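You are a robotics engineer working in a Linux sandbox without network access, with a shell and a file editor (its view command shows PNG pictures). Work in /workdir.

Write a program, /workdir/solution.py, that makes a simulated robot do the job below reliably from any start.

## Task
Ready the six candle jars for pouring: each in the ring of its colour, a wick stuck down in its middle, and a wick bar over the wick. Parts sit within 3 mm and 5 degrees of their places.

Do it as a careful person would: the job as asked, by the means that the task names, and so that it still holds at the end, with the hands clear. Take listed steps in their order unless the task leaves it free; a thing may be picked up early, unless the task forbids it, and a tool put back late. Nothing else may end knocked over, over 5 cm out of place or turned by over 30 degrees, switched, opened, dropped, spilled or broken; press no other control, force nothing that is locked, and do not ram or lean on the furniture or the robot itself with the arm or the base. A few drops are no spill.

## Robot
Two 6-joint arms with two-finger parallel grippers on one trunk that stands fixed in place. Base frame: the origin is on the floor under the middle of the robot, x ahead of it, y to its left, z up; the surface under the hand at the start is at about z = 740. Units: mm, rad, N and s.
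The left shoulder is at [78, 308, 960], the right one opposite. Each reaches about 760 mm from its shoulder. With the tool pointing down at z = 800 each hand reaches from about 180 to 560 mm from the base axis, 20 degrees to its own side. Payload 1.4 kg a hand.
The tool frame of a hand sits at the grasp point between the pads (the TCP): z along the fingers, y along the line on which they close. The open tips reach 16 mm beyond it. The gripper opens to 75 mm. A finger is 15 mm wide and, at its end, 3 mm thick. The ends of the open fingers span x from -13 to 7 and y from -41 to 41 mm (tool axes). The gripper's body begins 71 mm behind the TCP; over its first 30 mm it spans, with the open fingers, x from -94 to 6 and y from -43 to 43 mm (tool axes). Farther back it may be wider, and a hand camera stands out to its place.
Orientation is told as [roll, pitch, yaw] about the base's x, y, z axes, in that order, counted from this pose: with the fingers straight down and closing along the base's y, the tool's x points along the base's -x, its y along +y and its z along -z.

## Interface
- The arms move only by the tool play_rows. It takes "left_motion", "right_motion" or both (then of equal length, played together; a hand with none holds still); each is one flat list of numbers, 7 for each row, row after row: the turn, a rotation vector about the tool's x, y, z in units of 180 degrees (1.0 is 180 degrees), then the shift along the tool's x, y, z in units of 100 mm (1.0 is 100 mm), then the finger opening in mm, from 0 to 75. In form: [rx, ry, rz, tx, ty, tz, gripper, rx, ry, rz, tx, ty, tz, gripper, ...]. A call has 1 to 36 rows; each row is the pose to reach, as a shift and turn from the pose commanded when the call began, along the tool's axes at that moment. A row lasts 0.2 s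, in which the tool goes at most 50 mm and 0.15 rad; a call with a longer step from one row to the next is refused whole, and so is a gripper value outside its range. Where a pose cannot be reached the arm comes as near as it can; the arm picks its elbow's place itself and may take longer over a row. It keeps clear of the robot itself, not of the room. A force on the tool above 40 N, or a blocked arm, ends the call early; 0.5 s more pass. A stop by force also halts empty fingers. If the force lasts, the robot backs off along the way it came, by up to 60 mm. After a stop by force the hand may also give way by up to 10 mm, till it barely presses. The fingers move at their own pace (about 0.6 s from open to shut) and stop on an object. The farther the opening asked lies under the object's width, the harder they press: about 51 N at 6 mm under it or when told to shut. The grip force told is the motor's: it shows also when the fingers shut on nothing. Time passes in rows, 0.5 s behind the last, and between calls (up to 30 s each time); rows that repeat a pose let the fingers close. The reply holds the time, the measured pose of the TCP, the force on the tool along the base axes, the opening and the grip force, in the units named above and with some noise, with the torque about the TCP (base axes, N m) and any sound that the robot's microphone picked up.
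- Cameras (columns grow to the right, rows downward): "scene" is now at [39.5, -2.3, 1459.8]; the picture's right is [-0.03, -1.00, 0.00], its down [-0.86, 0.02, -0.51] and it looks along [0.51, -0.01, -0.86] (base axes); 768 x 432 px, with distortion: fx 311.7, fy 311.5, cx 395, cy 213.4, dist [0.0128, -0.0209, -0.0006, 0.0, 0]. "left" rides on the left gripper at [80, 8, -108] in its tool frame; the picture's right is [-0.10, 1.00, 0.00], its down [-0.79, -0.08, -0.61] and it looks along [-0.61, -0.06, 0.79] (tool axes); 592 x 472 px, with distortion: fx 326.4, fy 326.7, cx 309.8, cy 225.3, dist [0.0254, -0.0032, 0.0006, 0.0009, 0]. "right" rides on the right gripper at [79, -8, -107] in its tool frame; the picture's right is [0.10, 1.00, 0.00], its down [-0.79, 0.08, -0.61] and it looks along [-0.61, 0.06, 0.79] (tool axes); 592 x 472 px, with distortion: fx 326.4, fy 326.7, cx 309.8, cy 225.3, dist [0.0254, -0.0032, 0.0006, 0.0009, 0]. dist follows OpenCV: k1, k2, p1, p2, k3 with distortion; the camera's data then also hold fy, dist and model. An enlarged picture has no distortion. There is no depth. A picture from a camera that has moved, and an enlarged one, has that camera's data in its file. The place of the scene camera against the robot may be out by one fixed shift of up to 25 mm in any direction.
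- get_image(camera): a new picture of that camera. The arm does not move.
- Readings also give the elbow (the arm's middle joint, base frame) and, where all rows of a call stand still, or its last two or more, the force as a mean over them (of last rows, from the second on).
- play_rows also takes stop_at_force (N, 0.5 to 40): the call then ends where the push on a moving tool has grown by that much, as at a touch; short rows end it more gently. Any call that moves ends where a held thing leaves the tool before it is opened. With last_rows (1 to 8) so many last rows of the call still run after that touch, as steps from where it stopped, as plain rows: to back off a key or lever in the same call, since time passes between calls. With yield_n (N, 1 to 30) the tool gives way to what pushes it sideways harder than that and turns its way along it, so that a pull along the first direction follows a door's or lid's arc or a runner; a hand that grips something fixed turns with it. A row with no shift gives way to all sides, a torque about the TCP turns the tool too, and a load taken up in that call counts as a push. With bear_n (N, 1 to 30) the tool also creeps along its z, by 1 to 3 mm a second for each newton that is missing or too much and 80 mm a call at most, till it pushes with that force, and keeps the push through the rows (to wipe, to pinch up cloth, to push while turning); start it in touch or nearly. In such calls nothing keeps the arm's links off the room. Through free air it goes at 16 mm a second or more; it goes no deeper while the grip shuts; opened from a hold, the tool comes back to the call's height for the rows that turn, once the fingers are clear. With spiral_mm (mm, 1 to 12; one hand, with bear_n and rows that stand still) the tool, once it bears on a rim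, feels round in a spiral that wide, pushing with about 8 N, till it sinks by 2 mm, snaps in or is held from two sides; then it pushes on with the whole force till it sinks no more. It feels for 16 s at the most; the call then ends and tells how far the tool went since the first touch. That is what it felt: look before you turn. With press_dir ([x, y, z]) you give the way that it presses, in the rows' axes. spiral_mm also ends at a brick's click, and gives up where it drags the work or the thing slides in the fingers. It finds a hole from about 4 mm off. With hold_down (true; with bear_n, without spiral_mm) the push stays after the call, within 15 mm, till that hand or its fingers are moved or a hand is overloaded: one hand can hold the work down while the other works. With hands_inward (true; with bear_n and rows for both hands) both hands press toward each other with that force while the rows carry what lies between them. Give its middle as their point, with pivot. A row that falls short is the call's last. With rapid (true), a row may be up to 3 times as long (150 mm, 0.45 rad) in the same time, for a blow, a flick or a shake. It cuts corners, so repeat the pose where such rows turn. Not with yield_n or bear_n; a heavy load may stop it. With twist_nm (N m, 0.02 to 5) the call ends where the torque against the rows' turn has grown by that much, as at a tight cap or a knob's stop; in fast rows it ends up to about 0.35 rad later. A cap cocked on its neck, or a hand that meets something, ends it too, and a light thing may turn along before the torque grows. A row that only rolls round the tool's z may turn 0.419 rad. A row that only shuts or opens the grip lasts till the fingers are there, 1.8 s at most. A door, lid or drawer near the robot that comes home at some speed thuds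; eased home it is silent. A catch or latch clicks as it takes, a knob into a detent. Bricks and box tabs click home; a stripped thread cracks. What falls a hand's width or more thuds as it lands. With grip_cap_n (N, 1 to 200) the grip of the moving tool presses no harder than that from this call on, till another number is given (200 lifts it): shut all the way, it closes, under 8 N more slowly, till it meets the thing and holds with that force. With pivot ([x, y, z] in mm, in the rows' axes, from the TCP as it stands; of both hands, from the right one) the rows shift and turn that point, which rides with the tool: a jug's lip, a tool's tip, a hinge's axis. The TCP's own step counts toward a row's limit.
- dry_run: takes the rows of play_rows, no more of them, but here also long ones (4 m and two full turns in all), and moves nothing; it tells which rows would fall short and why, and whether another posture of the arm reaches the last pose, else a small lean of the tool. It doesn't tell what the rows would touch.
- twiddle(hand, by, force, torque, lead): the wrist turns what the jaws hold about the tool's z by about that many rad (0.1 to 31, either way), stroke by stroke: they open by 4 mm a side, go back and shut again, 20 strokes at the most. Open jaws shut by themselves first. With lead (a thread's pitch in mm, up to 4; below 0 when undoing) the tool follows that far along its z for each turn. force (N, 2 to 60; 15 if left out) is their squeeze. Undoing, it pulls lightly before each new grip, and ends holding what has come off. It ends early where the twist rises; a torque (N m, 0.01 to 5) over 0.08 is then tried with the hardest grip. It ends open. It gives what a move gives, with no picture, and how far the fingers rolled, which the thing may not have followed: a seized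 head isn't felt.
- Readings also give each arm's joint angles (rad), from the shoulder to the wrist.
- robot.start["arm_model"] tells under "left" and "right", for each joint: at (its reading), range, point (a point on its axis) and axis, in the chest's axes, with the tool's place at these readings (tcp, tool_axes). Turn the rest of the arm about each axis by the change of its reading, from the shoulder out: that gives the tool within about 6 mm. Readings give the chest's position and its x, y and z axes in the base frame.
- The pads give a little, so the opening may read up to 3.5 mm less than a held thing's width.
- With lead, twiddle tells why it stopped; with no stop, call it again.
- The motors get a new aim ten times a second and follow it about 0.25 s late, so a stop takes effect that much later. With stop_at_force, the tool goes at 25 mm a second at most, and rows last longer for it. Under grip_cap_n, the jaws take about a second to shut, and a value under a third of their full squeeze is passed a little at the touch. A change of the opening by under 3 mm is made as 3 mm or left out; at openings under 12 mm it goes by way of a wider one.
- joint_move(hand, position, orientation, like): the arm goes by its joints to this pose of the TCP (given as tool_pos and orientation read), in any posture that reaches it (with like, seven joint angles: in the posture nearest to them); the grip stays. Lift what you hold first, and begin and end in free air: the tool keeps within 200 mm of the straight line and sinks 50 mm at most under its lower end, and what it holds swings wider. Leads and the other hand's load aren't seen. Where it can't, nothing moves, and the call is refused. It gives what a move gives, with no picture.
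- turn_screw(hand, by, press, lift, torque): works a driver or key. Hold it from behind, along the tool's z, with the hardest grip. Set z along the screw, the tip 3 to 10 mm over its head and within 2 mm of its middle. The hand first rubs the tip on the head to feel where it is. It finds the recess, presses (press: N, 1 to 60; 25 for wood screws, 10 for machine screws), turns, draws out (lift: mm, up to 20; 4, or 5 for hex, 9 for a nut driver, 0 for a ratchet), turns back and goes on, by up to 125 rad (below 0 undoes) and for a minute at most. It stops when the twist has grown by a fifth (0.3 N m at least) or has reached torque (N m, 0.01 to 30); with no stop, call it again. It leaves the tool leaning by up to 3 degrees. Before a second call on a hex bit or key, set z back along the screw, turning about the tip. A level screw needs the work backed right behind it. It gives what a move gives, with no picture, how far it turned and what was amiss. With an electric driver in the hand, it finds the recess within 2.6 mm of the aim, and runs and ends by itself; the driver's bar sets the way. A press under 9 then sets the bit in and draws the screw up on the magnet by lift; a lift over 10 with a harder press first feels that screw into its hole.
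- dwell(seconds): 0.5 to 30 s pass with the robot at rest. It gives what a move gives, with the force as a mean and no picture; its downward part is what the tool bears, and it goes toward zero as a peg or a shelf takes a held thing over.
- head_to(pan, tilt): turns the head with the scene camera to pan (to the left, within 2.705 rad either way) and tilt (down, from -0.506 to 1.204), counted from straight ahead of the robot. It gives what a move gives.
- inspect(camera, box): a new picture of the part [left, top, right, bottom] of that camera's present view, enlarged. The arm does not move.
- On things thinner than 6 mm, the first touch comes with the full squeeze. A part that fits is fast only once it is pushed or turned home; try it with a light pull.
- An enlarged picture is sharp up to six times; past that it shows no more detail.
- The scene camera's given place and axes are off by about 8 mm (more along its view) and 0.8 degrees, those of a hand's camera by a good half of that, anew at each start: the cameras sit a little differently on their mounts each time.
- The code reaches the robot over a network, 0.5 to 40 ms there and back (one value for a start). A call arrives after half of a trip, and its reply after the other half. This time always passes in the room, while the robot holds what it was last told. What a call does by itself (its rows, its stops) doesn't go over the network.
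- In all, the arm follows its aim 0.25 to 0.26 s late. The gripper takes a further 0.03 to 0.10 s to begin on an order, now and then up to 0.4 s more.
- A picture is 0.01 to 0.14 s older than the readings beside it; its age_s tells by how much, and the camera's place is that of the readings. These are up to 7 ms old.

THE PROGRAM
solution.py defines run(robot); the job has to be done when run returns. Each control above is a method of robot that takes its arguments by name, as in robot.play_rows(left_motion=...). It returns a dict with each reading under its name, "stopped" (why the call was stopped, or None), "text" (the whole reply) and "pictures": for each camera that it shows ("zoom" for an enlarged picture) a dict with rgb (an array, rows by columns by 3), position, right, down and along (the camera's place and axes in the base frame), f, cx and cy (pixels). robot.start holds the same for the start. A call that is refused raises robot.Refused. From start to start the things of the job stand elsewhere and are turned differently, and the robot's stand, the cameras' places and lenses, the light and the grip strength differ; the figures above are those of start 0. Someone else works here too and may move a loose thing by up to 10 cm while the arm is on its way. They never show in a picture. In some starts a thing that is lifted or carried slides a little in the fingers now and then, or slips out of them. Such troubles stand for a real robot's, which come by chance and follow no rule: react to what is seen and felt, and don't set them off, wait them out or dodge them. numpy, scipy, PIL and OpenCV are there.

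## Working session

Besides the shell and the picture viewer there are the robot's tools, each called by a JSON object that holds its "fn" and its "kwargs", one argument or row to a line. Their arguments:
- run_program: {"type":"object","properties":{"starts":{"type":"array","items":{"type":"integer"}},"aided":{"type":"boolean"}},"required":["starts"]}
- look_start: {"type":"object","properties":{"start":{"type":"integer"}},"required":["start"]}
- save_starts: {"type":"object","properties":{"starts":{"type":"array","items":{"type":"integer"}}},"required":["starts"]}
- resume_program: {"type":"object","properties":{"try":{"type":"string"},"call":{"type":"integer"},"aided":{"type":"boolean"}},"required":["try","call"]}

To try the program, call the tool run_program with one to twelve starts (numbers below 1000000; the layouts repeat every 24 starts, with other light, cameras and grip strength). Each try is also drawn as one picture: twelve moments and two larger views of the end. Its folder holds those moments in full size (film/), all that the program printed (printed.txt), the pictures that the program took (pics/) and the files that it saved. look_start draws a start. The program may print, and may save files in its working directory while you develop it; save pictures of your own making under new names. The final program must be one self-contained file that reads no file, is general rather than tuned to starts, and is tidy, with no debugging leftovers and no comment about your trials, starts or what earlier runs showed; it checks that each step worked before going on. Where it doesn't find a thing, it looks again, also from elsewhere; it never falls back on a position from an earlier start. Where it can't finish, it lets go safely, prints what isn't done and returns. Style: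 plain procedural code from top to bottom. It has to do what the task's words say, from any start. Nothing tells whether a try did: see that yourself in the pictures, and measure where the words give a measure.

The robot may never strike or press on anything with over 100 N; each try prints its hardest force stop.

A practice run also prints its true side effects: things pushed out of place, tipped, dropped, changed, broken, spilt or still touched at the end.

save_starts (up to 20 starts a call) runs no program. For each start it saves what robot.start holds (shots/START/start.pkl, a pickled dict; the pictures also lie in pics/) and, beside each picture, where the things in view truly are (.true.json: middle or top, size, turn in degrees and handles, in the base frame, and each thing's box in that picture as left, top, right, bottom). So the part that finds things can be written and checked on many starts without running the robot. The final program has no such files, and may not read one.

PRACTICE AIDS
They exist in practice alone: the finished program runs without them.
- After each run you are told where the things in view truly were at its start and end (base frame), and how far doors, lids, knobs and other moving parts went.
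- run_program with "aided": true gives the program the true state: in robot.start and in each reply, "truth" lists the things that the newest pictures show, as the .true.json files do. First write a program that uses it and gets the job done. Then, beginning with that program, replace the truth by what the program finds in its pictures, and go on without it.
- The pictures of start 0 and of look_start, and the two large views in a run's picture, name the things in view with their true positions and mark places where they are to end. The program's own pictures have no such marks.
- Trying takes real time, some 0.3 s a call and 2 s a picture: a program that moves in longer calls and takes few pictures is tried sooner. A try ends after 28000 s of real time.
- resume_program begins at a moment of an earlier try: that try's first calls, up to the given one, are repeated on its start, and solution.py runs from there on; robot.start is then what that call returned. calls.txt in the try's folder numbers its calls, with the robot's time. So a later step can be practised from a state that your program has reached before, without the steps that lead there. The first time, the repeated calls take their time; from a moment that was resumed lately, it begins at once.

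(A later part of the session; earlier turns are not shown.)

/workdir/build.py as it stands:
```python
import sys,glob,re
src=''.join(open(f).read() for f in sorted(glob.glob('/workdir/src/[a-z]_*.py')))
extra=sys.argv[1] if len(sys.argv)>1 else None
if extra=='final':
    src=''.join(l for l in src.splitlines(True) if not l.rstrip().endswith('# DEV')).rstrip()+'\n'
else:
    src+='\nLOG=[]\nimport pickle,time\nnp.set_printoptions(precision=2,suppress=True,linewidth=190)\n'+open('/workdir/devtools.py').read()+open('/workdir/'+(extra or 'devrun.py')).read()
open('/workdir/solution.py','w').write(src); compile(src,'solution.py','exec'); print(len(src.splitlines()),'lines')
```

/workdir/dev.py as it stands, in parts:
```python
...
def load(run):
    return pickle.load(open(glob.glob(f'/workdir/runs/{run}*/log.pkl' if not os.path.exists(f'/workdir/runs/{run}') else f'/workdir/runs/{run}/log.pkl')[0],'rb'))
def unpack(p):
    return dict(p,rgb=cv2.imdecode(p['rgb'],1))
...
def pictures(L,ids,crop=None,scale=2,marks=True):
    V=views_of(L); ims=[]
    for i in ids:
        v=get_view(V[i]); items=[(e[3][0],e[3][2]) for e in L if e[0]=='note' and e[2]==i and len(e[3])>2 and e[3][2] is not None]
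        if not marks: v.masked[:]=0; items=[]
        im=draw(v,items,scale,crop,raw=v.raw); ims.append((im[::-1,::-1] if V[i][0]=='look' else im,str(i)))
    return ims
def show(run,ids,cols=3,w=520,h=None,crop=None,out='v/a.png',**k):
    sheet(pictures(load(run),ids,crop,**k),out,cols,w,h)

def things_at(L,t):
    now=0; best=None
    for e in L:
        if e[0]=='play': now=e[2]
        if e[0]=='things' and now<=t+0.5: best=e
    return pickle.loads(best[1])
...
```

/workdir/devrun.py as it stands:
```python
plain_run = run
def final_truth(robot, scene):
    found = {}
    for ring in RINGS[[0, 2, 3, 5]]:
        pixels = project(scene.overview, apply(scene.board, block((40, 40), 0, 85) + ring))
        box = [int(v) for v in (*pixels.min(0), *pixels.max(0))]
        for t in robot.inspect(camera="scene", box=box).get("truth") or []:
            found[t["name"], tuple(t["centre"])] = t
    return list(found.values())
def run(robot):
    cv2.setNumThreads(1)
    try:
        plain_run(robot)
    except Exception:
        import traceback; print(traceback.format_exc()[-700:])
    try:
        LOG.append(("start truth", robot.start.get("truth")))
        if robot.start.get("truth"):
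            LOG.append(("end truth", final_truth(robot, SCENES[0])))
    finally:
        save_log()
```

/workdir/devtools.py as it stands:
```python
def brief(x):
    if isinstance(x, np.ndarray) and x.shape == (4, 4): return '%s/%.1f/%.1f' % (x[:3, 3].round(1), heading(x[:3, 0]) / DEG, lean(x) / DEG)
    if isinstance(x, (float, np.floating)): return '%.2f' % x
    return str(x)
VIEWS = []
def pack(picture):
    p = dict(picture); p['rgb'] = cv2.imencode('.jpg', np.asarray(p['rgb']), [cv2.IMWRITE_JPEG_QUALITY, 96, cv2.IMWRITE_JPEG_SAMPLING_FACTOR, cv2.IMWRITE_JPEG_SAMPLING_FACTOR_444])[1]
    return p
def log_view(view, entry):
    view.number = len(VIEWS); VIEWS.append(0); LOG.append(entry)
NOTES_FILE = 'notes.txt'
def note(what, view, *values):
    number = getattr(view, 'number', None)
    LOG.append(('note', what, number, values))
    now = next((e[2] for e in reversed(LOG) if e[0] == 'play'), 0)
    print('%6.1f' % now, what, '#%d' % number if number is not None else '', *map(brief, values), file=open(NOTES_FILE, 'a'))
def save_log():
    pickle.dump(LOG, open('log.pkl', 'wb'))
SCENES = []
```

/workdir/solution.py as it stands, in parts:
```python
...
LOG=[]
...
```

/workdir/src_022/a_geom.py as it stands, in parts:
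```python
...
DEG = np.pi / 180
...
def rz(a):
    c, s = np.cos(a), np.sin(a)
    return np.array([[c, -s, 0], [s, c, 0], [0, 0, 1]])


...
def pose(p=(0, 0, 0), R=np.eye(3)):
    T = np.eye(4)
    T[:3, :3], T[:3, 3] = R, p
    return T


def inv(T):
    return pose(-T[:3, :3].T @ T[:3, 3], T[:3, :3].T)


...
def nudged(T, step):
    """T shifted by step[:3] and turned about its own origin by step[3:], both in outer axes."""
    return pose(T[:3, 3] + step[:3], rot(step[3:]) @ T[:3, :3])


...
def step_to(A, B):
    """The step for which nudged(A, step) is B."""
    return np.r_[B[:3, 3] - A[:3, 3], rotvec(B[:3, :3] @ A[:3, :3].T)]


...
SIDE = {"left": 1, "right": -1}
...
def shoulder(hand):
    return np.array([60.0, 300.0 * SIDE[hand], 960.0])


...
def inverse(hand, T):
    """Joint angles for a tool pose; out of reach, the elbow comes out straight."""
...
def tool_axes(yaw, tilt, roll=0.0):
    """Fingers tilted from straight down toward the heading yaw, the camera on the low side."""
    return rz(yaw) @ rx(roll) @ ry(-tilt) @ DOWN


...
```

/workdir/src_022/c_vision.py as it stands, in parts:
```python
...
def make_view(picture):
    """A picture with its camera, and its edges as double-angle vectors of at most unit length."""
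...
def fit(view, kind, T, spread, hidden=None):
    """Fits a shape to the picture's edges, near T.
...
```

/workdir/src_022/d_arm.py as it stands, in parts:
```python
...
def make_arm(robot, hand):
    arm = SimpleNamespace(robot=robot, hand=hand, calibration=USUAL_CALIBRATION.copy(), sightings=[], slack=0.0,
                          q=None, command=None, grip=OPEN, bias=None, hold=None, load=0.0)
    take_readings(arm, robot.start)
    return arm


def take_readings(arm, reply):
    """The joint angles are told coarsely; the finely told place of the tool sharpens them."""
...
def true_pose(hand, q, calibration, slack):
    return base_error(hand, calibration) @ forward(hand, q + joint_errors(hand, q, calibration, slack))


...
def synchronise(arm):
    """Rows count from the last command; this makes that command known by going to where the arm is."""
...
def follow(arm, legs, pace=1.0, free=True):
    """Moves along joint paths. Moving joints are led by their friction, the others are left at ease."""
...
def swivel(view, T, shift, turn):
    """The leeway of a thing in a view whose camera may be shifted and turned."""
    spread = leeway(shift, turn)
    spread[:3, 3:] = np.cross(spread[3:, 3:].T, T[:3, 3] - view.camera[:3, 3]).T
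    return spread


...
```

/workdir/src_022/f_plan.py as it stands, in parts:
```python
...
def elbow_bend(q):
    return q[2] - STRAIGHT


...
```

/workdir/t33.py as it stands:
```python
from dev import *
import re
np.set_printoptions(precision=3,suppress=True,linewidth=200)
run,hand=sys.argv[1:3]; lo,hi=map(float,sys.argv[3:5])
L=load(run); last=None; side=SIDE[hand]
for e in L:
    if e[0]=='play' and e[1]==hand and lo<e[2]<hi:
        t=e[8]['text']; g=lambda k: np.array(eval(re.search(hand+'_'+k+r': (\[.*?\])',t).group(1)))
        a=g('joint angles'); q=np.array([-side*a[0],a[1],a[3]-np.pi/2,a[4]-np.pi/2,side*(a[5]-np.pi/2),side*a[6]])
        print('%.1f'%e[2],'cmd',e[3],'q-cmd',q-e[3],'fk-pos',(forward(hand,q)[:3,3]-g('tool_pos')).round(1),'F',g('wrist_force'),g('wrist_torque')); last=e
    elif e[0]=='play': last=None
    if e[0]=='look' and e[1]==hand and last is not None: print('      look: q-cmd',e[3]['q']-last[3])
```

{"fn": "resume_program", "kwargs": {
  "try": "022_start16",
  "call": 35
}}

```text
start 16: the program crashed; ended at 38 s after 1 calls; force stops 0; side effects: none; picture: runs/023_start16/film.png
truly, at the start (base frame, mm): candle jar middle [344.0, 462.0, 770.0], turned 42.0 degrees; tabbed wick middle [329.0, -221.0, 789.0], turned -62.0 degrees; wick bar middle [627.0, -186.0, 747.0], turned 49.0 degrees; candle jar middle [317.0, -76.0, 770.0], turned 70.0 degrees; tabbed wick middle [357.0, -274.0, 789.0], turned -62.0 degrees; wick bar middle [605.0, -255.0, 747.0], turned -3.0 degrees; candle jar middle [363.0, 83.0, 770.0], turned 102.0 degrees; tabbed wick middle [385.0, -328.0, 789.0], turned -62.0 degrees; wick bar middle [537.0, -328.0, 747.0], turned -1.0 degrees; candle jar middle [755.0, 247.0, 770.0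], turned 170.0 degrees; tabbed wick middle [383.0, -193.0, 789.0], turned -62.0 degrees; wick bar middle [751.0, -310.0, 747.0], turned -147.0 degrees; candle jar middle [529.0, 338.0, 770.0], turned 68.0 degrees; tabbed wick middle [410.0, -247.0, 789.0], turned -62.0 degrees; wick bar middle [592.0, -520.0, 747.0], turned 112.0 degrees; candle jar middle [320.0, 297.0, 770.0], turned -97.0 degrees
truly, at the end (base frame, mm): candle jar middle [344.0, 462.0, 770.0], turned 42.0 degrees; tabbed wick middle [329.0, -221.0, 789.0], turned -62.0 degrees; wick bar middle [627.0, -186.0, 747.0], turned 49.0 degrees; candle jar middle [317.0, -76.0, 770.0], turned 70.0 degrees; tabbed wick middle [357.0, -274.0, 789.0], turned -62.0 degrees; wick bar middle [605.0, -255.0, 747.0], turned -3.0 degrees; candle jar middle [363.0, 83.0, 770.0], turned 102.0 degrees; tabbed wick middle [385.0, -328.0, 789.0], turned -62.0 degrees; wick bar middle [537.0, -328.0, 747.0], turned -1.0 degrees; candle jar middle [755.0, 247.0, 770.0], turned 170.0 degrees; tabbed wick middle [383.0, -193.0, 789.0], turned -62.0 degrees; wick bar middle [751.0, -310.0, 747.0], turned -147.0 degrees; candle jar middle [529.0, 338.0, 770.0], turned 68.0 degrees; tabbed wick middle [410.0, -247.0, 789.0], turned -62.0 degrees; wick bar middle [592.0, -520.0, 747.0], turned 112.0 degrees; candle jar middle [320.0, 297.0, 770.0], turned -97.0 degrees
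Traceback (most recent call last):
  File "solution.py", line 1886, in run
    r = robot.get_image(camera="left"); take_readings(arm, r); p = r["pictures"]["left"]
                                        ~~~~~~~~~~~~~^^^^^^^^
  File "solution.py", line 532, in take_readings
    a, side = reply[arm.hand + "_joint angles"], SIDE[arm.hand]
              ~~~~~^^^^^^^^^^^^^^^^^^^^^^^^^^^^
KeyError: 'left_joint angles'
```

```bash
cd /workdir && cat > exp11.py <<'E'
def run(robot):
    for k in range(36):
        time.sleep(0.04 if k < 26 else 0.5)
        r = robot.get_image(camera="left"); p = r["pictures"]["left"]
        LOG.append(("pic", r.get("time_s"), pack(p), p.get("age_s")))
    print(r["text"][:200], [k for k in p])
    save_log()
E
python3 build.py exp11.py
```

```text
1888 lines
```

{"fn": "resume_program", "kwargs": {
  "try": "022_start16",
  "call": 35
}}

```text
start 16: the program ran to its end; ended at 45 s after 36 calls; force stops 0; side effects: none; picture: runs/024_start16/film.png
truly, at the start (base frame, mm): candle jar middle [344.0, 462.0, 770.0], turned 42.0 degrees; tabbed wick middle [329.0, -221.0, 789.0], turned -62.0 degrees; wick bar middle [627.0, -186.0, 747.0], turned 49.0 degrees; candle jar middle [317.0, -76.0, 770.0], turned 70.0 degrees; tabbed wick middle [357.0, -274.0, 789.0], turned -62.0 degrees; wick bar middle [605.0, -255.0, 747.0], turned -3.0 degrees; candle jar middle [363.0, 83.0, 770.0], turned 102.0 degrees; tabbed wick middle [385.0, -328.0, 789.0], turned -62.0 degrees; wick bar middle [537.0, -328.0, 747.0], turned -1.0 degrees; candle jar middle [755.0, 247.0, 770.0], turned 170.0 degrees; tabbed wick middle [383.0, -193.0, 789.0], turned -62.0 degrees; wick bar middle [751.0, -310.0, 747.0], turned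 -147.0 degrees; candle jar middle [529.0, 338.0, 770.0], turned 68.0 degrees; tabbed wick middle [410.0, -247.0, 789.0], turned -62.0 degrees; wick bar middle [592.0, -520.0, 747.0], turned 112.0 degrees; candle jar middle [320.0, 297.0, 770.0], turned -97.0 degrees
truly, at the end (base frame, mm): candle jar middle [344.0, 462.0, 770.0], turned 42.0 degrees; tabbed wick middle [329.0, -221.0, 789.0], turned -62.0 degrees; wick bar middle [627.0, -186.0, 747.0], turned 49.0 degrees; candle jar middle [317.0, -76.0, 770.0], turned 70.0 degrees; tabbed wick middle [357.0, -274.0, 789.0], turned -62.0 degrees; wick bar middle [605.0, -255.0, 747.0], turned -3.0 degrees; candle jar middle [363.0, 83.0, 770.0], turned 102.0 degrees; tabbed wick middle [385.0, -328.0, 789.0], turned -62.0 degrees; wick bar middle [537.0, -328.0, 747.0], turned -1.0 degrees; candle jar middle [755.0, 247.0, 770.0], turned 170.0 degrees; tabbed wick middle [383.0, -193.0, 789.0], turned -62.0 degrees; wick bar middle [751.0, -310.0, 747.0], turned -147.0 degrees; candle jar middle [529.0, 338.0, 770.0], turned 68.0 degrees; tabbed wick middle [410.0, -247.0, 789.0], turned -62.0 degrees; wick bar middle [592.0, -520.0, 747.0], turned 112.0 degrees; tabbed wick middle [438.0, -300.0, 789.0], turned -62.0 degrees
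taken ['position', 'right', 'down', 'along', 'f', 'cx', 'cy', 'fy', 'dist', 'model', 'age_s', 'rgb']
```

```bash
cd /workdir && cat > t35.py <<'E'
from dev import *
L=load('024_start16'); board=things_at(load('022_start16'),100)[1]
T0=None; off=pose()
ts=[l.split()[1] for l in open('runs/024_start16/calls.txt')][-36:]
for e,t in zip(L,ts):
    v=make_view(unpack(e[2]))
    if T0 is None: T0=v.given; cam=nudged(v.given,np.r_[10,28,-46,np.array([9,12.1,-2.4])*DEG]); c0=None
    best=None
    for guess in (cam,nudged(v.given,np.r_[31,22,0,np.array([5,5,-2])*DEG]),nudged(v.given,np.r_[20,25,-20,np.array([7,8,-2])*DEG])):
        v.camera=guess; s=fit(v,'board',board,swivel(v,board,15,3*DEG)); s=fit(v,'board',s.pose,swivel(v,s.pose,5,1*DEG)); s.cam=board@inv(s.pose)@guess
        if best is None or s.support*s.count>best.support*best.count: best=s
    cam=best.cam; a=step_to(T0,v.given); b=step_to(T0,cam)
    print(t,e[3],'given',a[:3].round(1),(a[3:]/DEG).round(1),'seen',b[:3].round(0),(b[3:]/DEG).round(1),'%.2f'%best.support)
E
python3 t35.py
```

```text
38.2 0.025 given [0. 0. 0.] [0. 0. 0.] seen [ 10.  25. -39.] [ 8.6 11.4 -2.6] 0.92
38.3 0.025 given [ 0.2 -0.1  0.2] [-0.2 -0.3 -0. ] seen [ 10.  26. -41.] [ 8.7 11.7 -2.7] 0.94
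38.4 0.028 given [ 1.  -0.6  1.5] [-0.4 -0.6 -0. ] seen [ 10.  26. -42.] [ 8.7 11.7 -2.7] 0.96
38.5 0.031 given [ 1.9 -1.3  3.2] [-0.7 -1.1 -0. ] seen [ 11.  25. -43.] [ 8.7 11.6 -2.6] 0.94
38.5 0.034 given [ 3.1 -1.8  4.2] [-1.  -1.5  0. ] seen [ 11.  25. -43.] [ 8.6 11.5 -2.6] 0.94
38.6 0.037 given [ 3.9 -2.3  4.4] [-1.2 -1.9 -0. ] seen [ 12.  25. -45.] [ 8.5 11.4 -2.6] 0.94
38.7 0.04 given [ 5.  -3.1  4.5] [-1.4 -2.2 -0. ] seen [ 12.  25. -47.] [ 8.6 11.4 -2.7] 0.95
38.8 0.043 given [ 5.8 -3.7  4.1] [-1.6 -2.4 -0. ] seen [ 12.  24. -49.] [ 8.6 11.5 -2.7] 0.95
38.8 0.036 given [ 6.9 -4.1  1. ] [-1.5 -2.4 -0. ] seen [ 13.  24. -51.] [ 8.6 11.5 -2.7] 0.93
38.9 0.05 given [ 7.1 -4.1 -1.5] [-1.4 -2.2 -0. ] seen [ 13.  24. -52.] [ 8.6 11.6 -2.6] 0.95
39.0 0.043 given [ 7.1 -4.1 -2. ] [-1.4 -2.1 -0. ] seen [ 13.  24. -52.] [ 8.6 11.4 -2.6] 0.94
39.0 0.022 given [ 7.2 -4.2 -1.5] [-1.4 -2.2 -0. ] seen [ 14.  23. -50.] [ 8.3 10.9 -2.6] 0.94
39.1 0.049 given [ 7.4 -4.3 -1.1] [-1.5 -2.3 -0. ] seen [ 14.  23. -49.] [ 8.1 10.7 -2.6] 0.95
39.2 0.018 given [ 7.4 -4.3 -1. ] [-1.5 -2.3 -0. ] seen [ 15.  22. -46.] [ 7.9 10.1 -2.6] 0.92
39.2 0.022 given [ 7.4 -4.3 -1.1] [-1.5 -2.3 -0. ] seen [ 15.  22. -45.] [ 7.7  9.7 -2.6] 0.95
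39.3 0.035 given [ 7.4 -4.3 -1.1] [-1.5 -2.3 -0. ] seen [ 16.  22. -43.] [ 7.5  9.4 -2.6] 0.93
39.4 0.028 given [ 7.4 -4.3 -1.1] [-1.5 -2.3 -0. ] seen [ 17.  22. -41.] [ 7.3  9.2 -2.6] 0.93
39.5 0.041 given [ 7.4 -4.3 -1.1] [-1.5 -2.3 -0. ] seen [ 17.  22. -40.] [ 7.1  8.7 -2.6] 0.94
39.5 0.044 given [ 7.4 -4.3 -1.2] [-1.5 -2.3 -0. ] seen [ 17.  21. -39.] [ 7.   8.4 -2.6] 0.92
39.6 0.024 given [ 7.4 -4.3 -1.2] [-1.5 -2.3 -0. ] seen [ 18.  21. -37.] [ 6.7  7.9 -2.6] 0.93
39.7 0.027 given [ 7.4 -4.3 -1.1] [-1.5 -2.3 -0. ] seen [ 18.  21. -35.] [ 6.5  7.5 -2.6] 0.93
39.7 0.03 given [ 7.4 -4.3 -1.1] [-1.5 -2.3 -0. ] seen [ 18.  20. -34.] [ 6.4  7.2 -2.6] 0.93
39.8 0.033 given [ 7.4 -4.3 -1.2] [-1.5 -2.3 -0. ] seen [ 19.  20. -32.] [ 6.2  6.8 -2.6] 0.92
39.9 0.046 given [ 7.4 -4.3 -1.2] [-1.5 -2.3 -0. ] seen [ 19.  20. -31.] [ 6.   6.4 -2.6] 0.91
40.0 0.049 given [ 7.5 -4.3 -1.1] [-1.5 -2.3 -0. ] seen [ 19.  20. -29.] [ 5.8  6.2 -2.6] 0.91
40.0 0.019 given [ 7.5 -4.4 -1.1] [-1.5 -2.3 -0. ] seen [ 20.  19. -27.] [ 5.6  5.6 -2.6] 0.91
40.6 0.047 given [ 7.5 -4.4 -1.2] [-1.5 -2.3 -0. ] seen [ 22.  18. -15.] [ 4.2  3.2 -2.5] 0.89
41.1 0.042 given [ 7.6 -4.5 -1. ] [-1.6 -2.4 -0. ] seen [ 22.  18. -12.] [ 3.9  2.5 -2.5] 0.88
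41.6 0.036 given [ 7.6 -4.5 -1.1] [-1.6 -2.4 -0. ] seen [ 22.  18. -12.] [ 3.9  2.4 -2.5] 0.87
42.2 0.041 given [ 7.6 -4.5 -1.2] [-1.6 -2.4 -0. ] seen [ 22.  18. -12.] [ 3.9  2.5 -2.5] 0.87
42.7 0.026 given [ 7.6 -4.5 -1.2] [-1.6 -2.4 -0. ] seen [ 22.  18. -13.] [ 3.9  2.5 -2.5] 0.88
43.2 0.03 given [ 7.6 -4.5 -1.3] [-1.6 -2.4  0. ] seen [ 22.  18. -13.] [ 3.9  2.5 -2.4] 0.88
43.7 0.049 given [ 7.7 -4.5 -1.3] [-1.6 -2.3  0. ] seen [ 22.  18. -13.] [ 3.9  2.5 -2.5] 0.86
44.3 0.02 given [ 7.7 -4.5 -1.4] [-1.5 -2.3  0. ] seen [ 22.  18. -13.] [ 3.9  2.6 -2.4] 0.87
44.8 0.038 given [ 7.7 -4.5 -1.4] [-1.5 -2.3  0. ] seen [ 22.  18. -13.] [ 3.9  2.5 -2.5] 0.87
45.3 0.043 given [ 7.7 -4.5 -1.5] [-1.5 -2.3  0. ] seen [ 22.  18. -13.] [ 3.9  2.5 -2.5] 0.88
```

```bash
cd /workdir && cat > exp12.py <<'E'
def run(robot):
    arm = make_arm(robot, "left"); synchronise(arm)
    P = {2: [-0.147, 0.53, -0.02, -0.94, -0.54, -0.61], 3: [-0.47, 0.99, -0.96, -0.25, -0.1, -0.51], 4: [-0.29, 0.11, 0.59, -1.42, -0.3, -0.44],
         8: [-0.86, 0.79, -0.47, -0.5, 0.69, 1.22], 9: [-0.57, 1.03, -1.03, -0.195, 0.3, 1.52], 10: [-0.57, 1.03, -1.03, -0.42, 0.3, 1.52],
         11: [-0.57, 0.75, -0.6, -0.195, 0.3, 1.52], 12: [-0.47, 0.99, -0.96, -0.5, -0.1, -0.51], 6: [-0.5, 0.62, -0.35, -0.66, 0.08, 0.13]}
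    for p, pace in ((2, 1), (3, 1), (4, 1), (3, .3), (4, .3), (12, 1), (4, 1), (6, 1), (8, 1), (9, .3), (8, 1), (10, 1), (8, 1), (11, 1)):
        follow(arm, [[np.array(P[p])]], pace)
        for wait in (0.0, 1.0, 1.0, 2.0):
            time.sleep(wait)
            pic = robot.get_image(camera="left")["pictures"]["left"]
            LOG.append(("pic", p, pace, wait, pack(pic), arm.command.copy()))
        take_readings(arm, robot.dwell(seconds=0.5))
    save_log()
E
python3 build.py exp12.py
```

```text
1894 lines
```

{"fn": "resume_program", "kwargs": {
  "try": "022_start16",
  "call": 13
}}

```text
start 16: the program ran to its end; ended at 122 s after 85 calls; force stops 0; side effects: none; picture: runs/025_start16/film.png
truly, at the start (base frame, mm): candle jar middle [344.0, 462.0, 770.0], turned 42.0 degrees; tabbed wick middle [329.0, -221.0, 789.0], turned -62.0 degrees; wick bar middle [627.0, -186.0, 747.0], turned 49.0 degrees; candle jar middle [317.0, -76.0, 770.0], turned 70.0 degrees; tabbed wick middle [357.0, -274.0, 789.0], turned -62.0 degrees; wick bar middle [605.0, -255.0, 747.0], turned -3.0 degrees; candle jar middle [363.0, 83.0, 770.0], turned 102.0 degrees; tabbed wick middle [385.0, -328.0, 789.0], turned -62.0 degrees; wick bar middle [537.0, -328.0, 747.0], turned -1.0 degrees; candle jar middle [755.0, 247.0, 770.0], turned 170.0 degrees; tabbed wick middle [383.0, -193.0, 789.0], turned -62.0 degrees; wick bar middle [751.0, -310.0, 747.0], turned -147.0 degrees; candle jar middle [529.0, 338.0, 770.0], turned 68.0 degrees; tabbed wick middle [410.0, -247.0, 789.0], turned -62.0 degrees; wick bar middle [592.0, -520.0, 747.0], turned 112.0 degrees; candle jar middle [320.0, 297.0, 770.0], turned -97.0 degrees
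truly, at the end (base frame, mm): candle jar middle [344.0, 462.0, 770.0], turned 42.0 degrees; tabbed wick middle [329.0, -221.0, 789.0], turned -62.0 degrees; wick bar middle [627.0, -186.0, 747.0], turned 49.0 degrees; candle jar middle [317.0, -76.0, 770.0], turned 70.0 degrees; tabbed wick middle [357.0, -274.0, 789.0], turned -62.0 degrees; wick bar middle [605.0, -255.0, 747.0], turned -3.0 degrees; candle jar middle [363.0, 83.0, 770.0], turned 102.0 degrees; tabbed wick middle [385.0, -328.0, 789.0], turned -62.0 degrees; wick bar middle [537.0, -328.0, 747.0], turned -1.0 degrees; candle jar middle [755.0, 247.0, 770.0], turned 170.0 degrees; tabbed wick middle [383.0, -193.0, 789.0], turned -62.0 degrees; wick bar middle [751.0, -310.0, 747.0], turned -147.0 degrees; candle jar middle [529.0, 338.0, 770.0], turned 68.0 degrees; tabbed wick middle [410.0, -247.0, 789.0], turned -62.0 degrees; wick bar middle [592.0, -520.0, 747.0], turned 112.0 degrees; candle jar middle [320.0, 297.0, 770.0], turned -97.0 degrees
```

```bash
cd /workdir && cat > t36.py <<'E'
from dev import *
np.set_printoptions(precision=0,suppress=True,linewidth=200)
L=load(sys.argv[1]); board=things_at(load('022_start16'),100)[1]
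P=[e for e in L if e[0]=='pic']
for i in range(0,len(P),4):
    res=[]
    for e in P[i:i+4][::-1]:
        v=make_view(unpack(e[4])); best=None
        q=inverse('left',v.given@inv(pose([81,8,-107.6],v.given[:3,:3]*0+np.array([[-.10,1,0],[-.79,-.08,-.61],[-.61,-.06,.79]]).T))) if 0 else e[5]
        ax=rz(q[0])[:,1]
        for ex in (0,3,-3,6,-6,9):
            guess=nudged(v.given,np.r_[31,22,-4*ex,(ax*(2.5-7*q[0]+ex)+[0,0,-2])*DEG+rz(q[0])[:,0]*2*DEG])
            v.camera=guess; s=fit(v,'board',board,swivel(v,board,12,2.5*DEG)); s=fit(v,'board',s.pose,swivel(v,s.pose,5,1*DEG)); s.cam=board@inv(s.pose)@guess
            if best is None or s.support*s.count>best.support*best.count: best=s
            if s.support>0.85: break
        res.append((v.given,best.cam,best.support))
    g0,c0,_=res[0]
    print(P[i][1],P[i][2],' | '.join('read %4.1f true %4.1f z%3.0f s%.1f'%(step_to(g0,g)[3:]@ax/DEG,step_to(c0,c)[3:]@ax/DEG,(c-c0)[2,3],s) for g,c,s in res[:0:-1]),'final %.1f'%(step_to(g0,c0)[3:]@ax/DEG))
print([ (1000*(e[4]-e[3])).round()[1:4] for e in L if e[0]=='play'])
E
python3 t36.py 025_start16
```

```text
2 1 read -0.1 true -0.1 z  0 s1.0 | read -0.0 true -0.0 z -0 s1.0 | read -0.0 true -0.0 z -0 s1.0 final 4.0
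3 1 read  1.1 true  6.9 z -7 s0.8 | read  0.5 true  5.1 z-13 s0.8 | read  0.1 true  0.0 z  0 s0.9 final 5.6
4 1 read  0.4 true -8.7 z 43 s1.0 | read -0.4 true -4.6 z 19 s1.0 | read -0.0 true  0.0 z  0 s1.0 final 5.0
3 0.3 read  0.3 true  5.9 z-16 s0.8 | read  0.5 true  0.7 z -2 s0.9 | read  0.0 true  0.0 z -0 s0.9 final 5.7
4 0.3 read -0.4 true -0.5 z  2 s1.0 | read -0.0 true  0.0 z  0 s1.0 | read -0.0 true  0.0 z  0 s1.0 final 5.0
12 1 read -0.8 true  4.6 z-22 s0.8 | read  0.3 true  8.7 z-28 s0.8 | read  0.5 true  3.0 z -9 s0.9 final 6.1
4 1 read -0.0 true -8.3 z 54 s1.0 | read -0.5 true -8.1 z 33 s1.0 | read -0.5 true -2.4 z  9 s1.0 final 5.1
6 1 read  0.0 true  0.0 z -0 s0.9 | read  0.0 true  0.0 z  0 s1.0 | read  0.0 true  0.0 z  0 s0.9 final 6.8
8 1 read  0.0 true  0.0 z  0 s1.0 | read  0.0 true  0.0 z -0 s1.0 | read  0.0 true  0.0 z -0 s1.0 final 9.5
9 0.3 read  0.5 true  4.3 z-17 s0.9 | read  0.0 true  0.1 z  0 s0.9 | read  0.0 true  0.1 z -0 s0.9 final 7.1
8 1 read  1.2 true -7.7 z 35 s1.0 | read -0.4 true -6.9 z 26 s1.0 | read -0.4 true -1.1 z  4 s1.0 final 9.5
10 1 read -2.1 true  4.5 z-27 s0.9 | read -1.3 true  7.0 z-30 s0.9 | read -1.2 true  1.3 z -5 s0.9 final 7.8
8 1 read  0.3 true -9.1 z 47 s1.0 | read -0.3 true -7.7 z 29 s1.0 | read -0.4 true -1.9 z  7 s0.9 final 9.6
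11 1 read  0.0 true  0.1 z -0 s1.0 | read  0.1 true  0.1 z -0 s1.0 | read  0.0 true  0.0 z -0 s1.0 final 7.5
[array([ 20., -13.,  11.]), array([-62.,  74., -50.]), array([ 12., -16.,  20.]), array([-27.,  40., -52.]), array([ 14., -16.,   9.]), array([-18.,   5., -17.]), array([ 18., -17.,  21.]), array([-21.,  24., -21.]), array([-8.,  2.,  4.]), array([ -17.,   23., -146.]), array([ 38., -35.,  34.]), array([ -5., -17.,  -5.]), array([ 30., -22.,  28.]), array([ 11.,  25., -14.])]
```

```bash
cd /workdir; cat > t37.py <<'E'
from dev import *
np.set_printoptions(precision=0,suppress=True,linewidth=200)
def board_truth(L):
    for e in L:
        for tr in ([e[7]] if e[0]=='look' and e[7] else [e[1]] if e[0] in('start truth','end truth') and e[1] else []):
            for t in tr:
                if 'board' in t['name'] or 'tray' in t['name']: return t
if __name__=='__main__':
  for run in sorted(glob.glob('runs/02[02]_start*')):
    L=load(run[5:]); th,board,cards,poster,cals=things_at(L,100); t=board_truth(L)
    if not t: print(run,'no board'); continue
    s=np.r_[board[:2,3]-t['centre'][:2],0]; out=[]
    for h,c in zip(SIDE,cals):
        es=[]
        for r,tilt in ((350,25),(550,25),(620,40)):
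            q=inverse(h,pose(shoulder(h)+rz(-0.3*SIDE[h])@[r,0,-160],tool_axes(-0.3*SIDE[h],tilt*DEG)))
            T=true_pose(h,q,c,0); T[:3,3]-=s; qt=inverse(h,T)
            ext=lambda q:516*np.cos(elbow_bend(q)/2)
            es.append(ext(qt)-ext(q))
        out.append('%s e %s base %s'%(h[0],np.array(es),c[:3]-s))
    print(run[5:],'s',s[:2],*out)
E
python3 t37.py
```

```text
runs/020_start2 no board
runs/020_start20 no board
runs/020_start25 no board
runs/020_start27 no board
runs/020_start4 no board
runs/020_start6 no board
runs/022_start10 no board
runs/022_start12 no board
runs/022_start16 no board
runs/022_start19 no board
runs/022_start2 no board
runs/022_start20 no board
runs/022_start4 no board
runs/022_start5 no board
runs/022_start6 no board
runs/022_start7 no board
runs/022_start8 no board
runs/022_start9 no board
```

```bash
cd /workdir && for s in 4 6 8; do python3 summ.py 022_start$s | cut -c1-130 | grep -v "^ *[0-9]* [0-9]* \(jar\|wick\)([-0-9,]*)>[0-9] . c[0-9]* t[0-9]* #[-0-9]*  0.[0-5][0-9]$"; done
```

```text
== 022_start4
 294 066 wick(369,-240)>0 l c4 t40 #85-88  0.62
 538 006 bar(530,-389)>(366,-67) r c45 t5 #127-127 
 572 006 bar(370,-68)>0 l c29 t42 #131-134  0.35
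 611 005 doubt wick 0 #138-138  0.73
 625 005 bar(627,12)>(426,-7) l c34 t40 #142-142 
 690 006 bar(431,-10)>0 l c34 t42 #153-154  !the bar does not go over the wick
 734 006 bar(429,-7)>0 l c40 t42 #158-159  !the bar does not go over the wick
 776 006 bar(429,-8)>0 l c46 t42 #163-164  !the bar does not go over the wick
 819 006 bar(429,-8)>0 l c52 t42 #168-169  !the bar does not go over the wick
 862 006 bar(430,-8)>0 l c58 t42 #173-176  0.14
 904 005 doubt wick 0 #180-180  0.75
 917 005 doubt wick 0 #184-184  0.69
 932 005 bar(556,-491)>1 r c31 t42 #188-191  0.53
 974 004 bar(569,-312)>2 r c25 t41 #195-198  0.13
1013 003 bar(645,-405)>3 r c8 t40 #202-205  0.20
1051 002 bar(719,-255)>pinch r c6 t51 #209-209 
1075 002 bar(717,-254)>4 r c20 t40 #213-216  0.14
1114 001 doubt wick 4 #220-220  0.56
1129 001 doubt wick 4 #224-224  0.89
1144 001 bar(534,-77)>(426,-12) r c8 t15 #228-228 
1220 002 bar(427,-11)>4 r c8 t17 #239-242  0.43
1259 001 bar(727,-508)>pinch r c14 t52 #246-246 
1284 search bar #250-259 
== 022_start6
 152 466 jar(702,154)>(370,-70) l c24 t51 #57-57 
 365 056 wick(427,-307)>1 r c3 t40 #96-98  !the right arm fell short
 404 046 doubt wick 1 #102-102  0.31
 568 006 bar(695,-282)>0 r c82 t52 #134-135  !the bar is not seen in the hand
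 607 006 bar(371,-69)>0 l c82 t52 #139-140  !the bar is not seen in the hand
 648 006 bar(348,12)>0 l c83 t52 #144-145  !the bar is not seen in the hand
 685 006 bar(348,12)>0 l c89 t52 #149-150  !the bar is not seen in the hand
 722 006 bar(582,-263)>0 r c90 t52 #154-155  !the bar is not seen in the hand
 760 006 bar(428,8)>0 r c94 t52 #159-162  1.18
 800 005 doubt wick 0 #166-166  !the wick is not seen at its place
 814 005 doubt wick 0 #170-170  1.06
 829 005 bar(622,29)>(426,7) r c93 t51 #174-174 
 906 006 bar(426,5)>0 r c94 t52 #185-186  !the bar is not seen in the hand
 945 006 bar(350,11)>0 l c95 t52 #190-191  !the bar is not seen in the hand
 983 006 bar(429,9)>0 r c100 t52 #195-196  !the bar is not seen in the hand
1021 006 bar(351,71)>0 l c101 t52 #200-201  !the bar is not seen in the hand
1058 006 bar(409,-10)>0 r c106 t52 #205-206  !the bar is not seen in the hand
1097 006 bar(368,92)>0 l c107 t52 #210-211  !the bar is not seen in the hand
1138 006 bar(430,9)>0 r c112 t52 #215-218  0.52
1183 005 bar(580,-432)>1 r c25 t41 #222-223  !the bar does not go over the wick
1228 005 bar(410,-11)>1 r c31 t41 #227-228  !the bar does not go over the wick
1271 005 bar(409,-11)>1 r c37 t41 #232-235  0.18
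1313 004 doubt wick 1 #239-239  0.47
1327 004 doubt wick 1 #243-243  0.46
1341 004 bar(522,-377)>2 r c20 t41 #247-248  !the bar does not go over the wick
1385 004 bar(409,-10)>2 r c21 t28 #252-255  0.32
1423 003 bar(351,70)>3 l c6 t40 #259-262  0.27
1463 002 bar(672,-344)>4 r c7 t40 #266-269  0.19
1504 001 bar(679,-470)>5 r c7 t40 #273-274  !the bar does not go over the wick
1550 001 bar(367,-71)>5 r c2 t15 #278-281  0.18
== 022_start8
 221 266 jar(746,428)>4 l c14 t62 #71-74  0.77
 256 166 jar(689,288)>5 l c5 t46 #78-81  0.75
 292 066 wick(382,-114)>0 l c1 t25 #85-88  0.63
 335 056 doubt wick 0 #92-92  0.57
 346 056 doubt wick 0 #96-96  0.66
 357 056 wick(582,179)>0 l c3 t25 #100-100  !the wick is not seen at its ring
 371 056 doubt wick 0 #104-104  0.15
 382 056 wick(380,-175)>1 l c2 t33 #108-111  0.68
 550 026 wick(437,-236)>4 r c2 t33 #136-139  0.92
 596 016 wick(492,90)>4 l c2 t15 #143-144  !the wick is not seen in the hand
 632 026 doubt jar 4 #148-148  !the jar is not seen at its place
 643 026 doubt jar 4 #152-152  !the jar is not seen at its place
 693 026 wick(439,-176)>4 r c2 t33 #165-168  1.18
 743 016 wick(492,90)>4 l c2 t15 #172-175  3.49
 800 016 wick(479,85)>4 l c5 t15 #179-179  !the wick is not seen at its ring
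 814 016 doubt wick 4 #183-183  !the wick is not seen at its place
 827 016 doubt wick 4 #187-187  0.51
 838 search wick #191-200 
 866 016 bar(531,-251)>(333,87) r c27 t5 #201-201 
 901 search wick #205-219 
 950 016 bar(330,90)>0 l c11 t26 #220-221  !the bar does not go over the wick
 991 search wick #227-240 
1039 016 bar(327,91)>0 l c12 t40 #241-242  !the bar does not go over the wick
1082 016 bar(328,92)>0 l c14 t11 #249-252  0.42
1126 025 bar(555,-139)>1 r c25 t41 #258-261  0.37
1168 014 bar(668,-249)>2 r c9 t40 #267-270  0.18
1211 003 bar(564,-319)>3 r c16 t41 #277-280  0.06
1253 012 bar(762,-289)>pinch r c9 t51 #287-287 
1279 002 bar(762,-289)>(340,222) r c27 t51 #294-294 
1315 012 bar(349,227)>4 l c3 t15 #301-302  !the wick is not seen in its jar
1354 012 doubt wick 4 #309-309  3.55
1367 002 wick(479,86)>4 r c6 t40 #316-316  !the wick is not seen at its ring
1384 002 doubt wick 4 #323-323  4.38
1398 012 wick(476,91)>4 l c5 t15 #329-331  !the jar is not seen in its ring
1437 012 doubt jar 4 #338-338  2.02
1487 012 doubt wick 4 #352-352  4.19
1580 002 bar(367,91)>4 l c4 t33 #370-373  0.35
1619 001 bar(641,-79)>pinch r c12 t40 #377-377 
1642 001 bar(623,-110)>pinch r c2 t33 #382-382 
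1668 search bar #394-404 
1668 000 bar(638,-108)>5 r c10 t33 #406-407  !the bar does not go over the wick
1723 001 bar(347,7)>5 r c2 t15 #411-414  0.15
```

```bash
cd /workdir && cat > t37.py <<'E'
from dev import *
np.set_printoptions(precision=0,suppress=True,linewidth=200)
def world_shift(L):
    th,board,cards,poster,cals=things_at(L,100); tr=[e[1] for e in L if e[0]=='start truth'][0]
    A=np.array([t.pose[:2,3] for t in th if t.kind=='jar']); B=np.array([t['centre'][:2] for t in tr if 'jar' in t['name']])
    d=A[:,None]-B[None]; d=d[np.arange(len(A)),np.linalg.norm(d,axis=2).argmin(1)]
    return np.r_[np.median(d,axis=0),0]
if __name__=='__main__':
  for run in sorted(glob.glob('runs/02[02]_start*')):
    L=load(run[5:]); th,board,cards,poster,cals=things_at(L,100)
    s=world_shift(L); out=[]
    for h,c in zip(SIDE,cals):
        es=[]
        for r,tilt in ((350,25),(550,25),(620,40)):
            q=inverse(h,pose(shoulder(h)+rz(-0.3*SIDE[h])@[r,0,-160],tool_axes(-0.3*SIDE[h],tilt*DEG)))
            T=true_pose(h,q,c,0); T[:3,3]-=s; qt=inverse(h,T)
            ext=lambda q:516*np.cos(elbow_bend(q)/2)
            es.append(ext(qt)-ext(q))
        out.append('%s e %s base %s'%(h[0],np.array(es),c[:3]-s))
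    print(run[5:],'s',s[:2],*out)
E
python3 t37.py; python3 - <<'E'
from dev import *
show('022_start4',[153,154,134,138,246,253],3,500)
E
awk '$1>=690 && $1<=734' runs/022_start4/notes.txt | grep -v "seat\|measure\|perch\|confirm" | cut -c1-150
```

```text
020_start2 s [-7.  9.] l e [-11. -11. -11.] base [-11.   1.   1.] r e [-1. -0. -0.] base [0. 1. 2.]
020_start20 s [-25. -13.] l e [-11. -12. -12.] base [-13.   3.  -0.] r e [-21. -23. -23.] base [-25.  -2.   0.]
020_start25 s [-13.   6.] l e [10. 10. 10.] base [12.  6. -4.] r e [1. 1. 1.] base [ 2. -2. -1.]
020_start27 s [13. 11.] l e [-3. -3. -3.] base [-2.  6. -0.] r e [-13. -13. -14.] base [-16.   4.   3.]
020_start4 s [ 15. -17.] l e [4. 4. 4.] base [ 7.  6. -0.] r e [-12. -12. -13.] base [-15.   6.  -0.]
020_start6 s [ 4. -4.] l e [-7. -8. -8.] base [-9. -0.  0.] r e [4. 4. 4.] base [ 6. -3.  1.]
022_start10 s [ 6. 12.] l e [2. 3. 3.] base [ 2. -5.  1.] r e [4. 4. 4.] base [ 6. -4. -2.]
022_start12 s [-6.  9.] l e [-7. -6. -7.] base [-4.  6.  2.] r e [5. 4. 4.] base [ 2.  7. -1.]
022_start16 s [19.  5.] l e [48. 19. 17.] base [-11. -58.  -1.] r e [12. 12. 12.] base [ 16. -10.   1.]
022_start19 s [ 3. 16.] l e [7. 7. 7.] base [10.  9. -2.] r e [3. 2. 2.] base [-1. 11.  0.]
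022_start2 s [-8.  9.] l e [-11. -11. -11.] base [-11.   1.   1.] r e [-1.  0.  0.] base [0. 2. 3.]
022_start20 s [-26. -13.] l e [-10. -11. -12.] base [-12.   4.  -0.] r e [-20. -22. -23.] base [-25.  -1.   0.]
022_start4 s [ 14. -18.] l e [4. 4. 4.] base [7. 5. 0.] r e [-11. -11. -12.] base [-14.   6.   2.]
022_start5 s [ 7. 23.] l e [-1. -1. -1.] base [-2. -6. -0.] r e [15. 14. 14.] base [15. -5.  2.]
022_start6 s [ 4. -4.] l e [-7. -8. -8.] base [-9.  0. -0.] r e [4. 4. 4.] base [ 5. -2.  0.]
022_start7 s [27. -9.] l e [-1. -0. -0.] base [ 1.  1. -3.] r e [12. 14. 14.] base [16. -1. -1.]
022_start8 s [14. -1.] l e [-17. -18. -19.] base [-19.   4.  -2.] r e [13. 14. 14.] base [15. -0. -1.]
022_start9 s [22. -9.] l e [-11. -13. -13.] base [-15.  -3.   0.] r e [14. 13. 13.] base [15. -4. -2.]
 690.2 board #150 board [579.9 -78.  760. ]/-0.8/0.0 [579.6 -78.  760.3]/-0.8/0.0 1.00 88
 690.2 board #150 board [579.9 -78.  760. ]/-0.8/0.0 [579.6 -78.  760.3]/-0.8/0.0 1.00 88
 690.2 board #150 board [579.9 -78.  760. ]/-0.8/0.0 [579.6 -78.  760.3]/-0.8/0.0 1.00 88
 690.2 board #150 board [579.9 -78.  760. ]/-0.8/0.0 [579.6 -78.  760.3]/-0.8/0.0 1.00 88
 690.2 board #150 board [579.9 -78.  760. ]/-0.8/0.0 [579.6 -78.  760.3]/-0.8/0.0 1.00 88
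 690.2 board #150 board [579.9 -78.  760. ]/-0.8/0.0 [579.6 -78.  760.3]/-0.8/0.0 1.00 88
 690.2 SURVEY  [0, 0, 6] 78 s
 690.2 MOVE  bar [431.8 -10.2 740. ]/-40.8/0.0 0 left 34.96 [428.8  -7.6 759.5]/139.2/140.0 [622.5  17.4 826.9]/77.7/138.0
 697.9 pick #153 bar [431.8 -10.2 740. ]/-40.8/0.0 [430.4  -9.3 739.4]/-41.1/0.0 0.96
 702.6 reached  [-0.65  0.66 -1.73]
 703.7 grip  bar [ 7.84  0.   16.96] 16.40
 709.4 held #154 bar [610.4  10.9 853.5]/-90.7/15.0 [610.    8.9 853.1]/-90.7/15.0 0.93 41
 709.4 held #154 bar [610.4  10.9 853.5]/-90.7/15.0 [610.    8.  852.9]/-90.7/15.0 0.93 41
 714.1 aimed  0.88 [-0.34  0.36  1.61]
 715.5 sunk  [ 2.32 -1.28  0.6 ] 14.54
 717.2 SETBACK  the bar does not go over the wick
 726.9 aimed  0.70 [ 0.99 -0.42  5.52]
 728.0 sunk  [-1.05  1.46 -1.25] 0.68Traceback (most recent call last):
  File "<stdin>", line 2, in <module>
  File "/workdir/dev.py", line 60, in show
    sheet(pictures(load(run),ids,crop,**k),out,cols,w,h)
          ~~~~~~~~^^^^^^^^^^^^^^^^^^^^^^^^
  File "/workdir/dev.py", line 57, in pictures
    im=draw(v,items,scale,crop,raw=v.raw); ims.append((im[::-1,::-1] if V[i][0]=='look' else im,str(i)))
  File "/workdir/dev.py", line 13, in draw
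    l,t=visible_outline(view,kind,T,hid)
        ~~~~~~~~~~~~~~~^^^^^^^^^^^^^^^^^
  File "sol", line 379, in visible_outline
  File "sol", line 53, in inv
    V=views_of(L); ims=[]
                 ^^^^^^^^
IndexError: invalid index to scalar variable.
```

View /workdir/v/a.png

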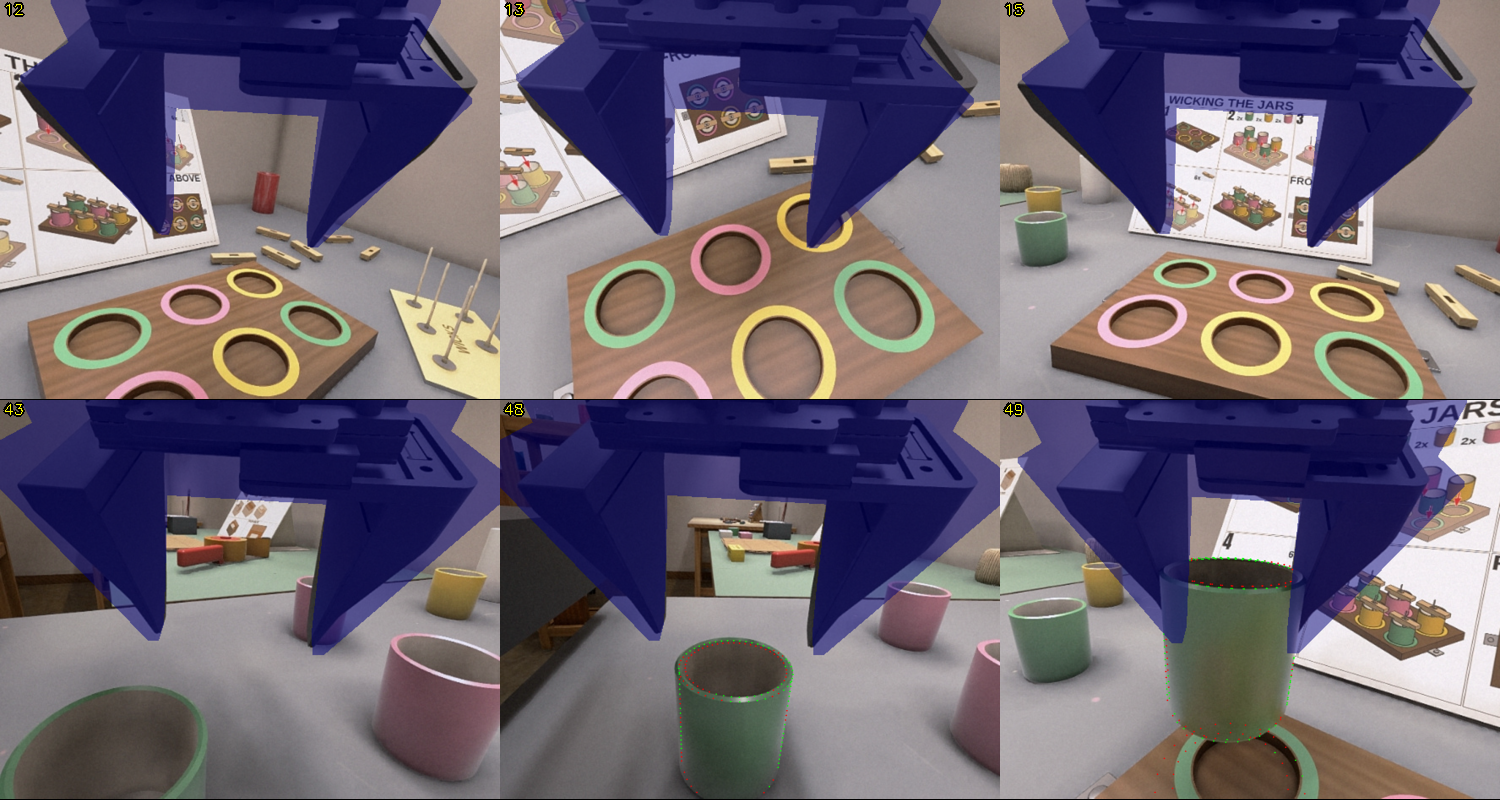

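```bash
cd /workdir && sed -i "s/len(e\[3\])>2 and e\[3\]\[2\] is not None\]/len(e[3])>2 and np.shape(e[3][2])==(4,4) and isinstance(e[3][0],str)]/" dev.py && python3 - <<'E'
from dev import *
show('022_start4',[154,159,174,175,134,246],3,520)
E
for n in 154 159 164 169 174; do grep "#$n " runs/022_start4/notes.txt | grep "held\|measure" | tail -2 | cut -c1-150; done;  awk '$1>=690 && $1<=904' runs/022_start4/notes.txt | grep "aimed\|sunk" | cut -c1-150 | paste - - ; python3 t33.py 022_start4 left 709 718 | cut -c1-150
```

```text
 709.4 held #154 bar [610.4  10.9 853.5]/-90.7/15.0 [610.    8.  852.9]/-90.7/15.0 0.93 41
 709.4 measure #154 wick 0 None [  3.67 -12.61   0.  ] 0.00 0.00
 753.5 held #159 bar [608.5  12.2 846.6]/-90.7/13.9 [608.3  10.2 845.9]/-90.7/14.0 0.89 47
 753.5 measure #159 wick 0 None [ 2.96 -7.47  0.  ] 0.00 0.00
 795.0 held #164 bar [606.4  11.9 848.5]/-90.8/13.8 [606.3   8.8 847.5]/-90.8/13.8 0.86 43
 795.0 measure #164 wick 0 None [ 3.31 -8.45  0.  ] 0.00 0.00
 837.5 held #169 bar [609.1  14.  849.6]/-90.8/14.3 [609.   11.7 848.3]/-91.1/14.4 0.95 43
 837.5 measure #169 wick 0 None [ 3.39 -9.74  0.  ] 0.00 0.00
 882.9 held #174 bar [611.9  13.1 850. ]/-90.8/14.5 [611.9  13.1 850. ]/-90.8/14.5 0.00 0
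 882.9 measure #174 wick 0 None [ 3.17 -9.47  0.  ] 0.00 0.00
 714.1 aimed  0.88 [-0.34  0.36  1.61]	 715.5 sunk  [ 2.32 -1.28  0.6 ] 14.54
 726.9 aimed  0.70 [ 0.99 -0.42  5.52]	 728.0 sunk  [-1.05  1.46 -1.25] 0.68
 756.0 aimed  0.16 [ 0.4  -0.13  3.  ]	 757.1 sunk  [ 4.15 -2.47  1.38] 14.63
 768.6 aimed  0.54 [ 3.55 -1.96  9.4 ]	 769.9 sunk  [-0.17  0.86 -0.61] 0.45
 798.8 aimed  1.05 [ 1.11 -0.65 11.18]	 800.2 sunk  [ 6.8  -3.82  1.36] 15.13
 811.0 aimed  0.32 [ 2.88 -2.52  9.61]	 812.4 sunk  [-0.22  0.09 -1.03] 0.14
 842.2 aimed  0.63 [ 1.15 -0.21  4.17]	 843.5 sunk  [ 5.47 -1.86  1.14] 14.50
 854.9 aimed  0.30 [ 3.25 -2.64 10.  ]	 856.2 sunk  [ 0.3  -0.37 -0.56] 0.41
 886.2 aimed  0.98 [ 2.44 -0.88 10.3 ]	 887.6 sunk  [-0.24  0.68 -6.07] 13.08
 893.1 aimed  0.55 [ 0.63 -0.07  1.32]	 894.2 sunk  [-0.66  0.37 -2.26] 13.69
709.4 cmd [-0.373  0.984 -0.638 -0.885 -0.558 -1.159] q-cmd [-0.004 -0.021  0.009  0.     0.009  0.009] fk-pos [0.2 0.1 0.2] F [-0.7 -0.3  1.4] [0.06 
      look: q-cmd [-0.004 -0.021  0.01   0.001  0.009  0.009]
711.9 cmd [-0.371  1.209 -1.083 -0.646 -0.56  -1.16 ] q-cmd [-0.004 -0.033  0.057 -0.03   0.008  0.006] fk-pos [-0.2  0.2  0.2] F [-15.8   4.6  -1.7] 
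712.7 cmd [-0.375  1.182 -1.032 -0.687 -0.553 -1.154] q-cmd [ 0.     0.001 -0.    -0.005 -0.     0.   ] fk-pos [0.4 0.5 0.7] F [ 5.6 -1.8  2.9] [0.1  
713.4 cmd [-0.376  1.189 -1.037 -0.669 -0.553 -1.154] q-cmd [-0.001 -0.014  0.025 -0.035 -0.002  0.   ] fk-pos [ 0.3  0.  -0.4] F [12.6 -5.8  1.6] [0.
714.1 cmd [-0.377  1.179 -1.017 -0.679 -0.545 -1.154] q-cmd [ 0.    -0.006  0.006 -0.012 -0.007 -0.   ] fk-pos [ 0.  -0.  -0.3] F [-3.4  2.4 -0.8] [-0
715.5 cmd [-0.377  1.203 -1.016 -0.682 -0.552 -1.154] q-cmd [-0.002 -0.025  0.004 -0.022 -0.003  0.   ] fk-pos [-0.2  0.1 -0.3] F [-9.   3.6  0.8] [ 0
717.2 cmd [-0.356  1.112 -0.789 -0.845 -0.569 -1.179] q-cmd [-0.007 -0.018 -0.025 -0.047 -0.015  0.004] fk-pos [ 0.2 -0.4  0.8] F [ 9.2 -3.5  4. ] [0.
```

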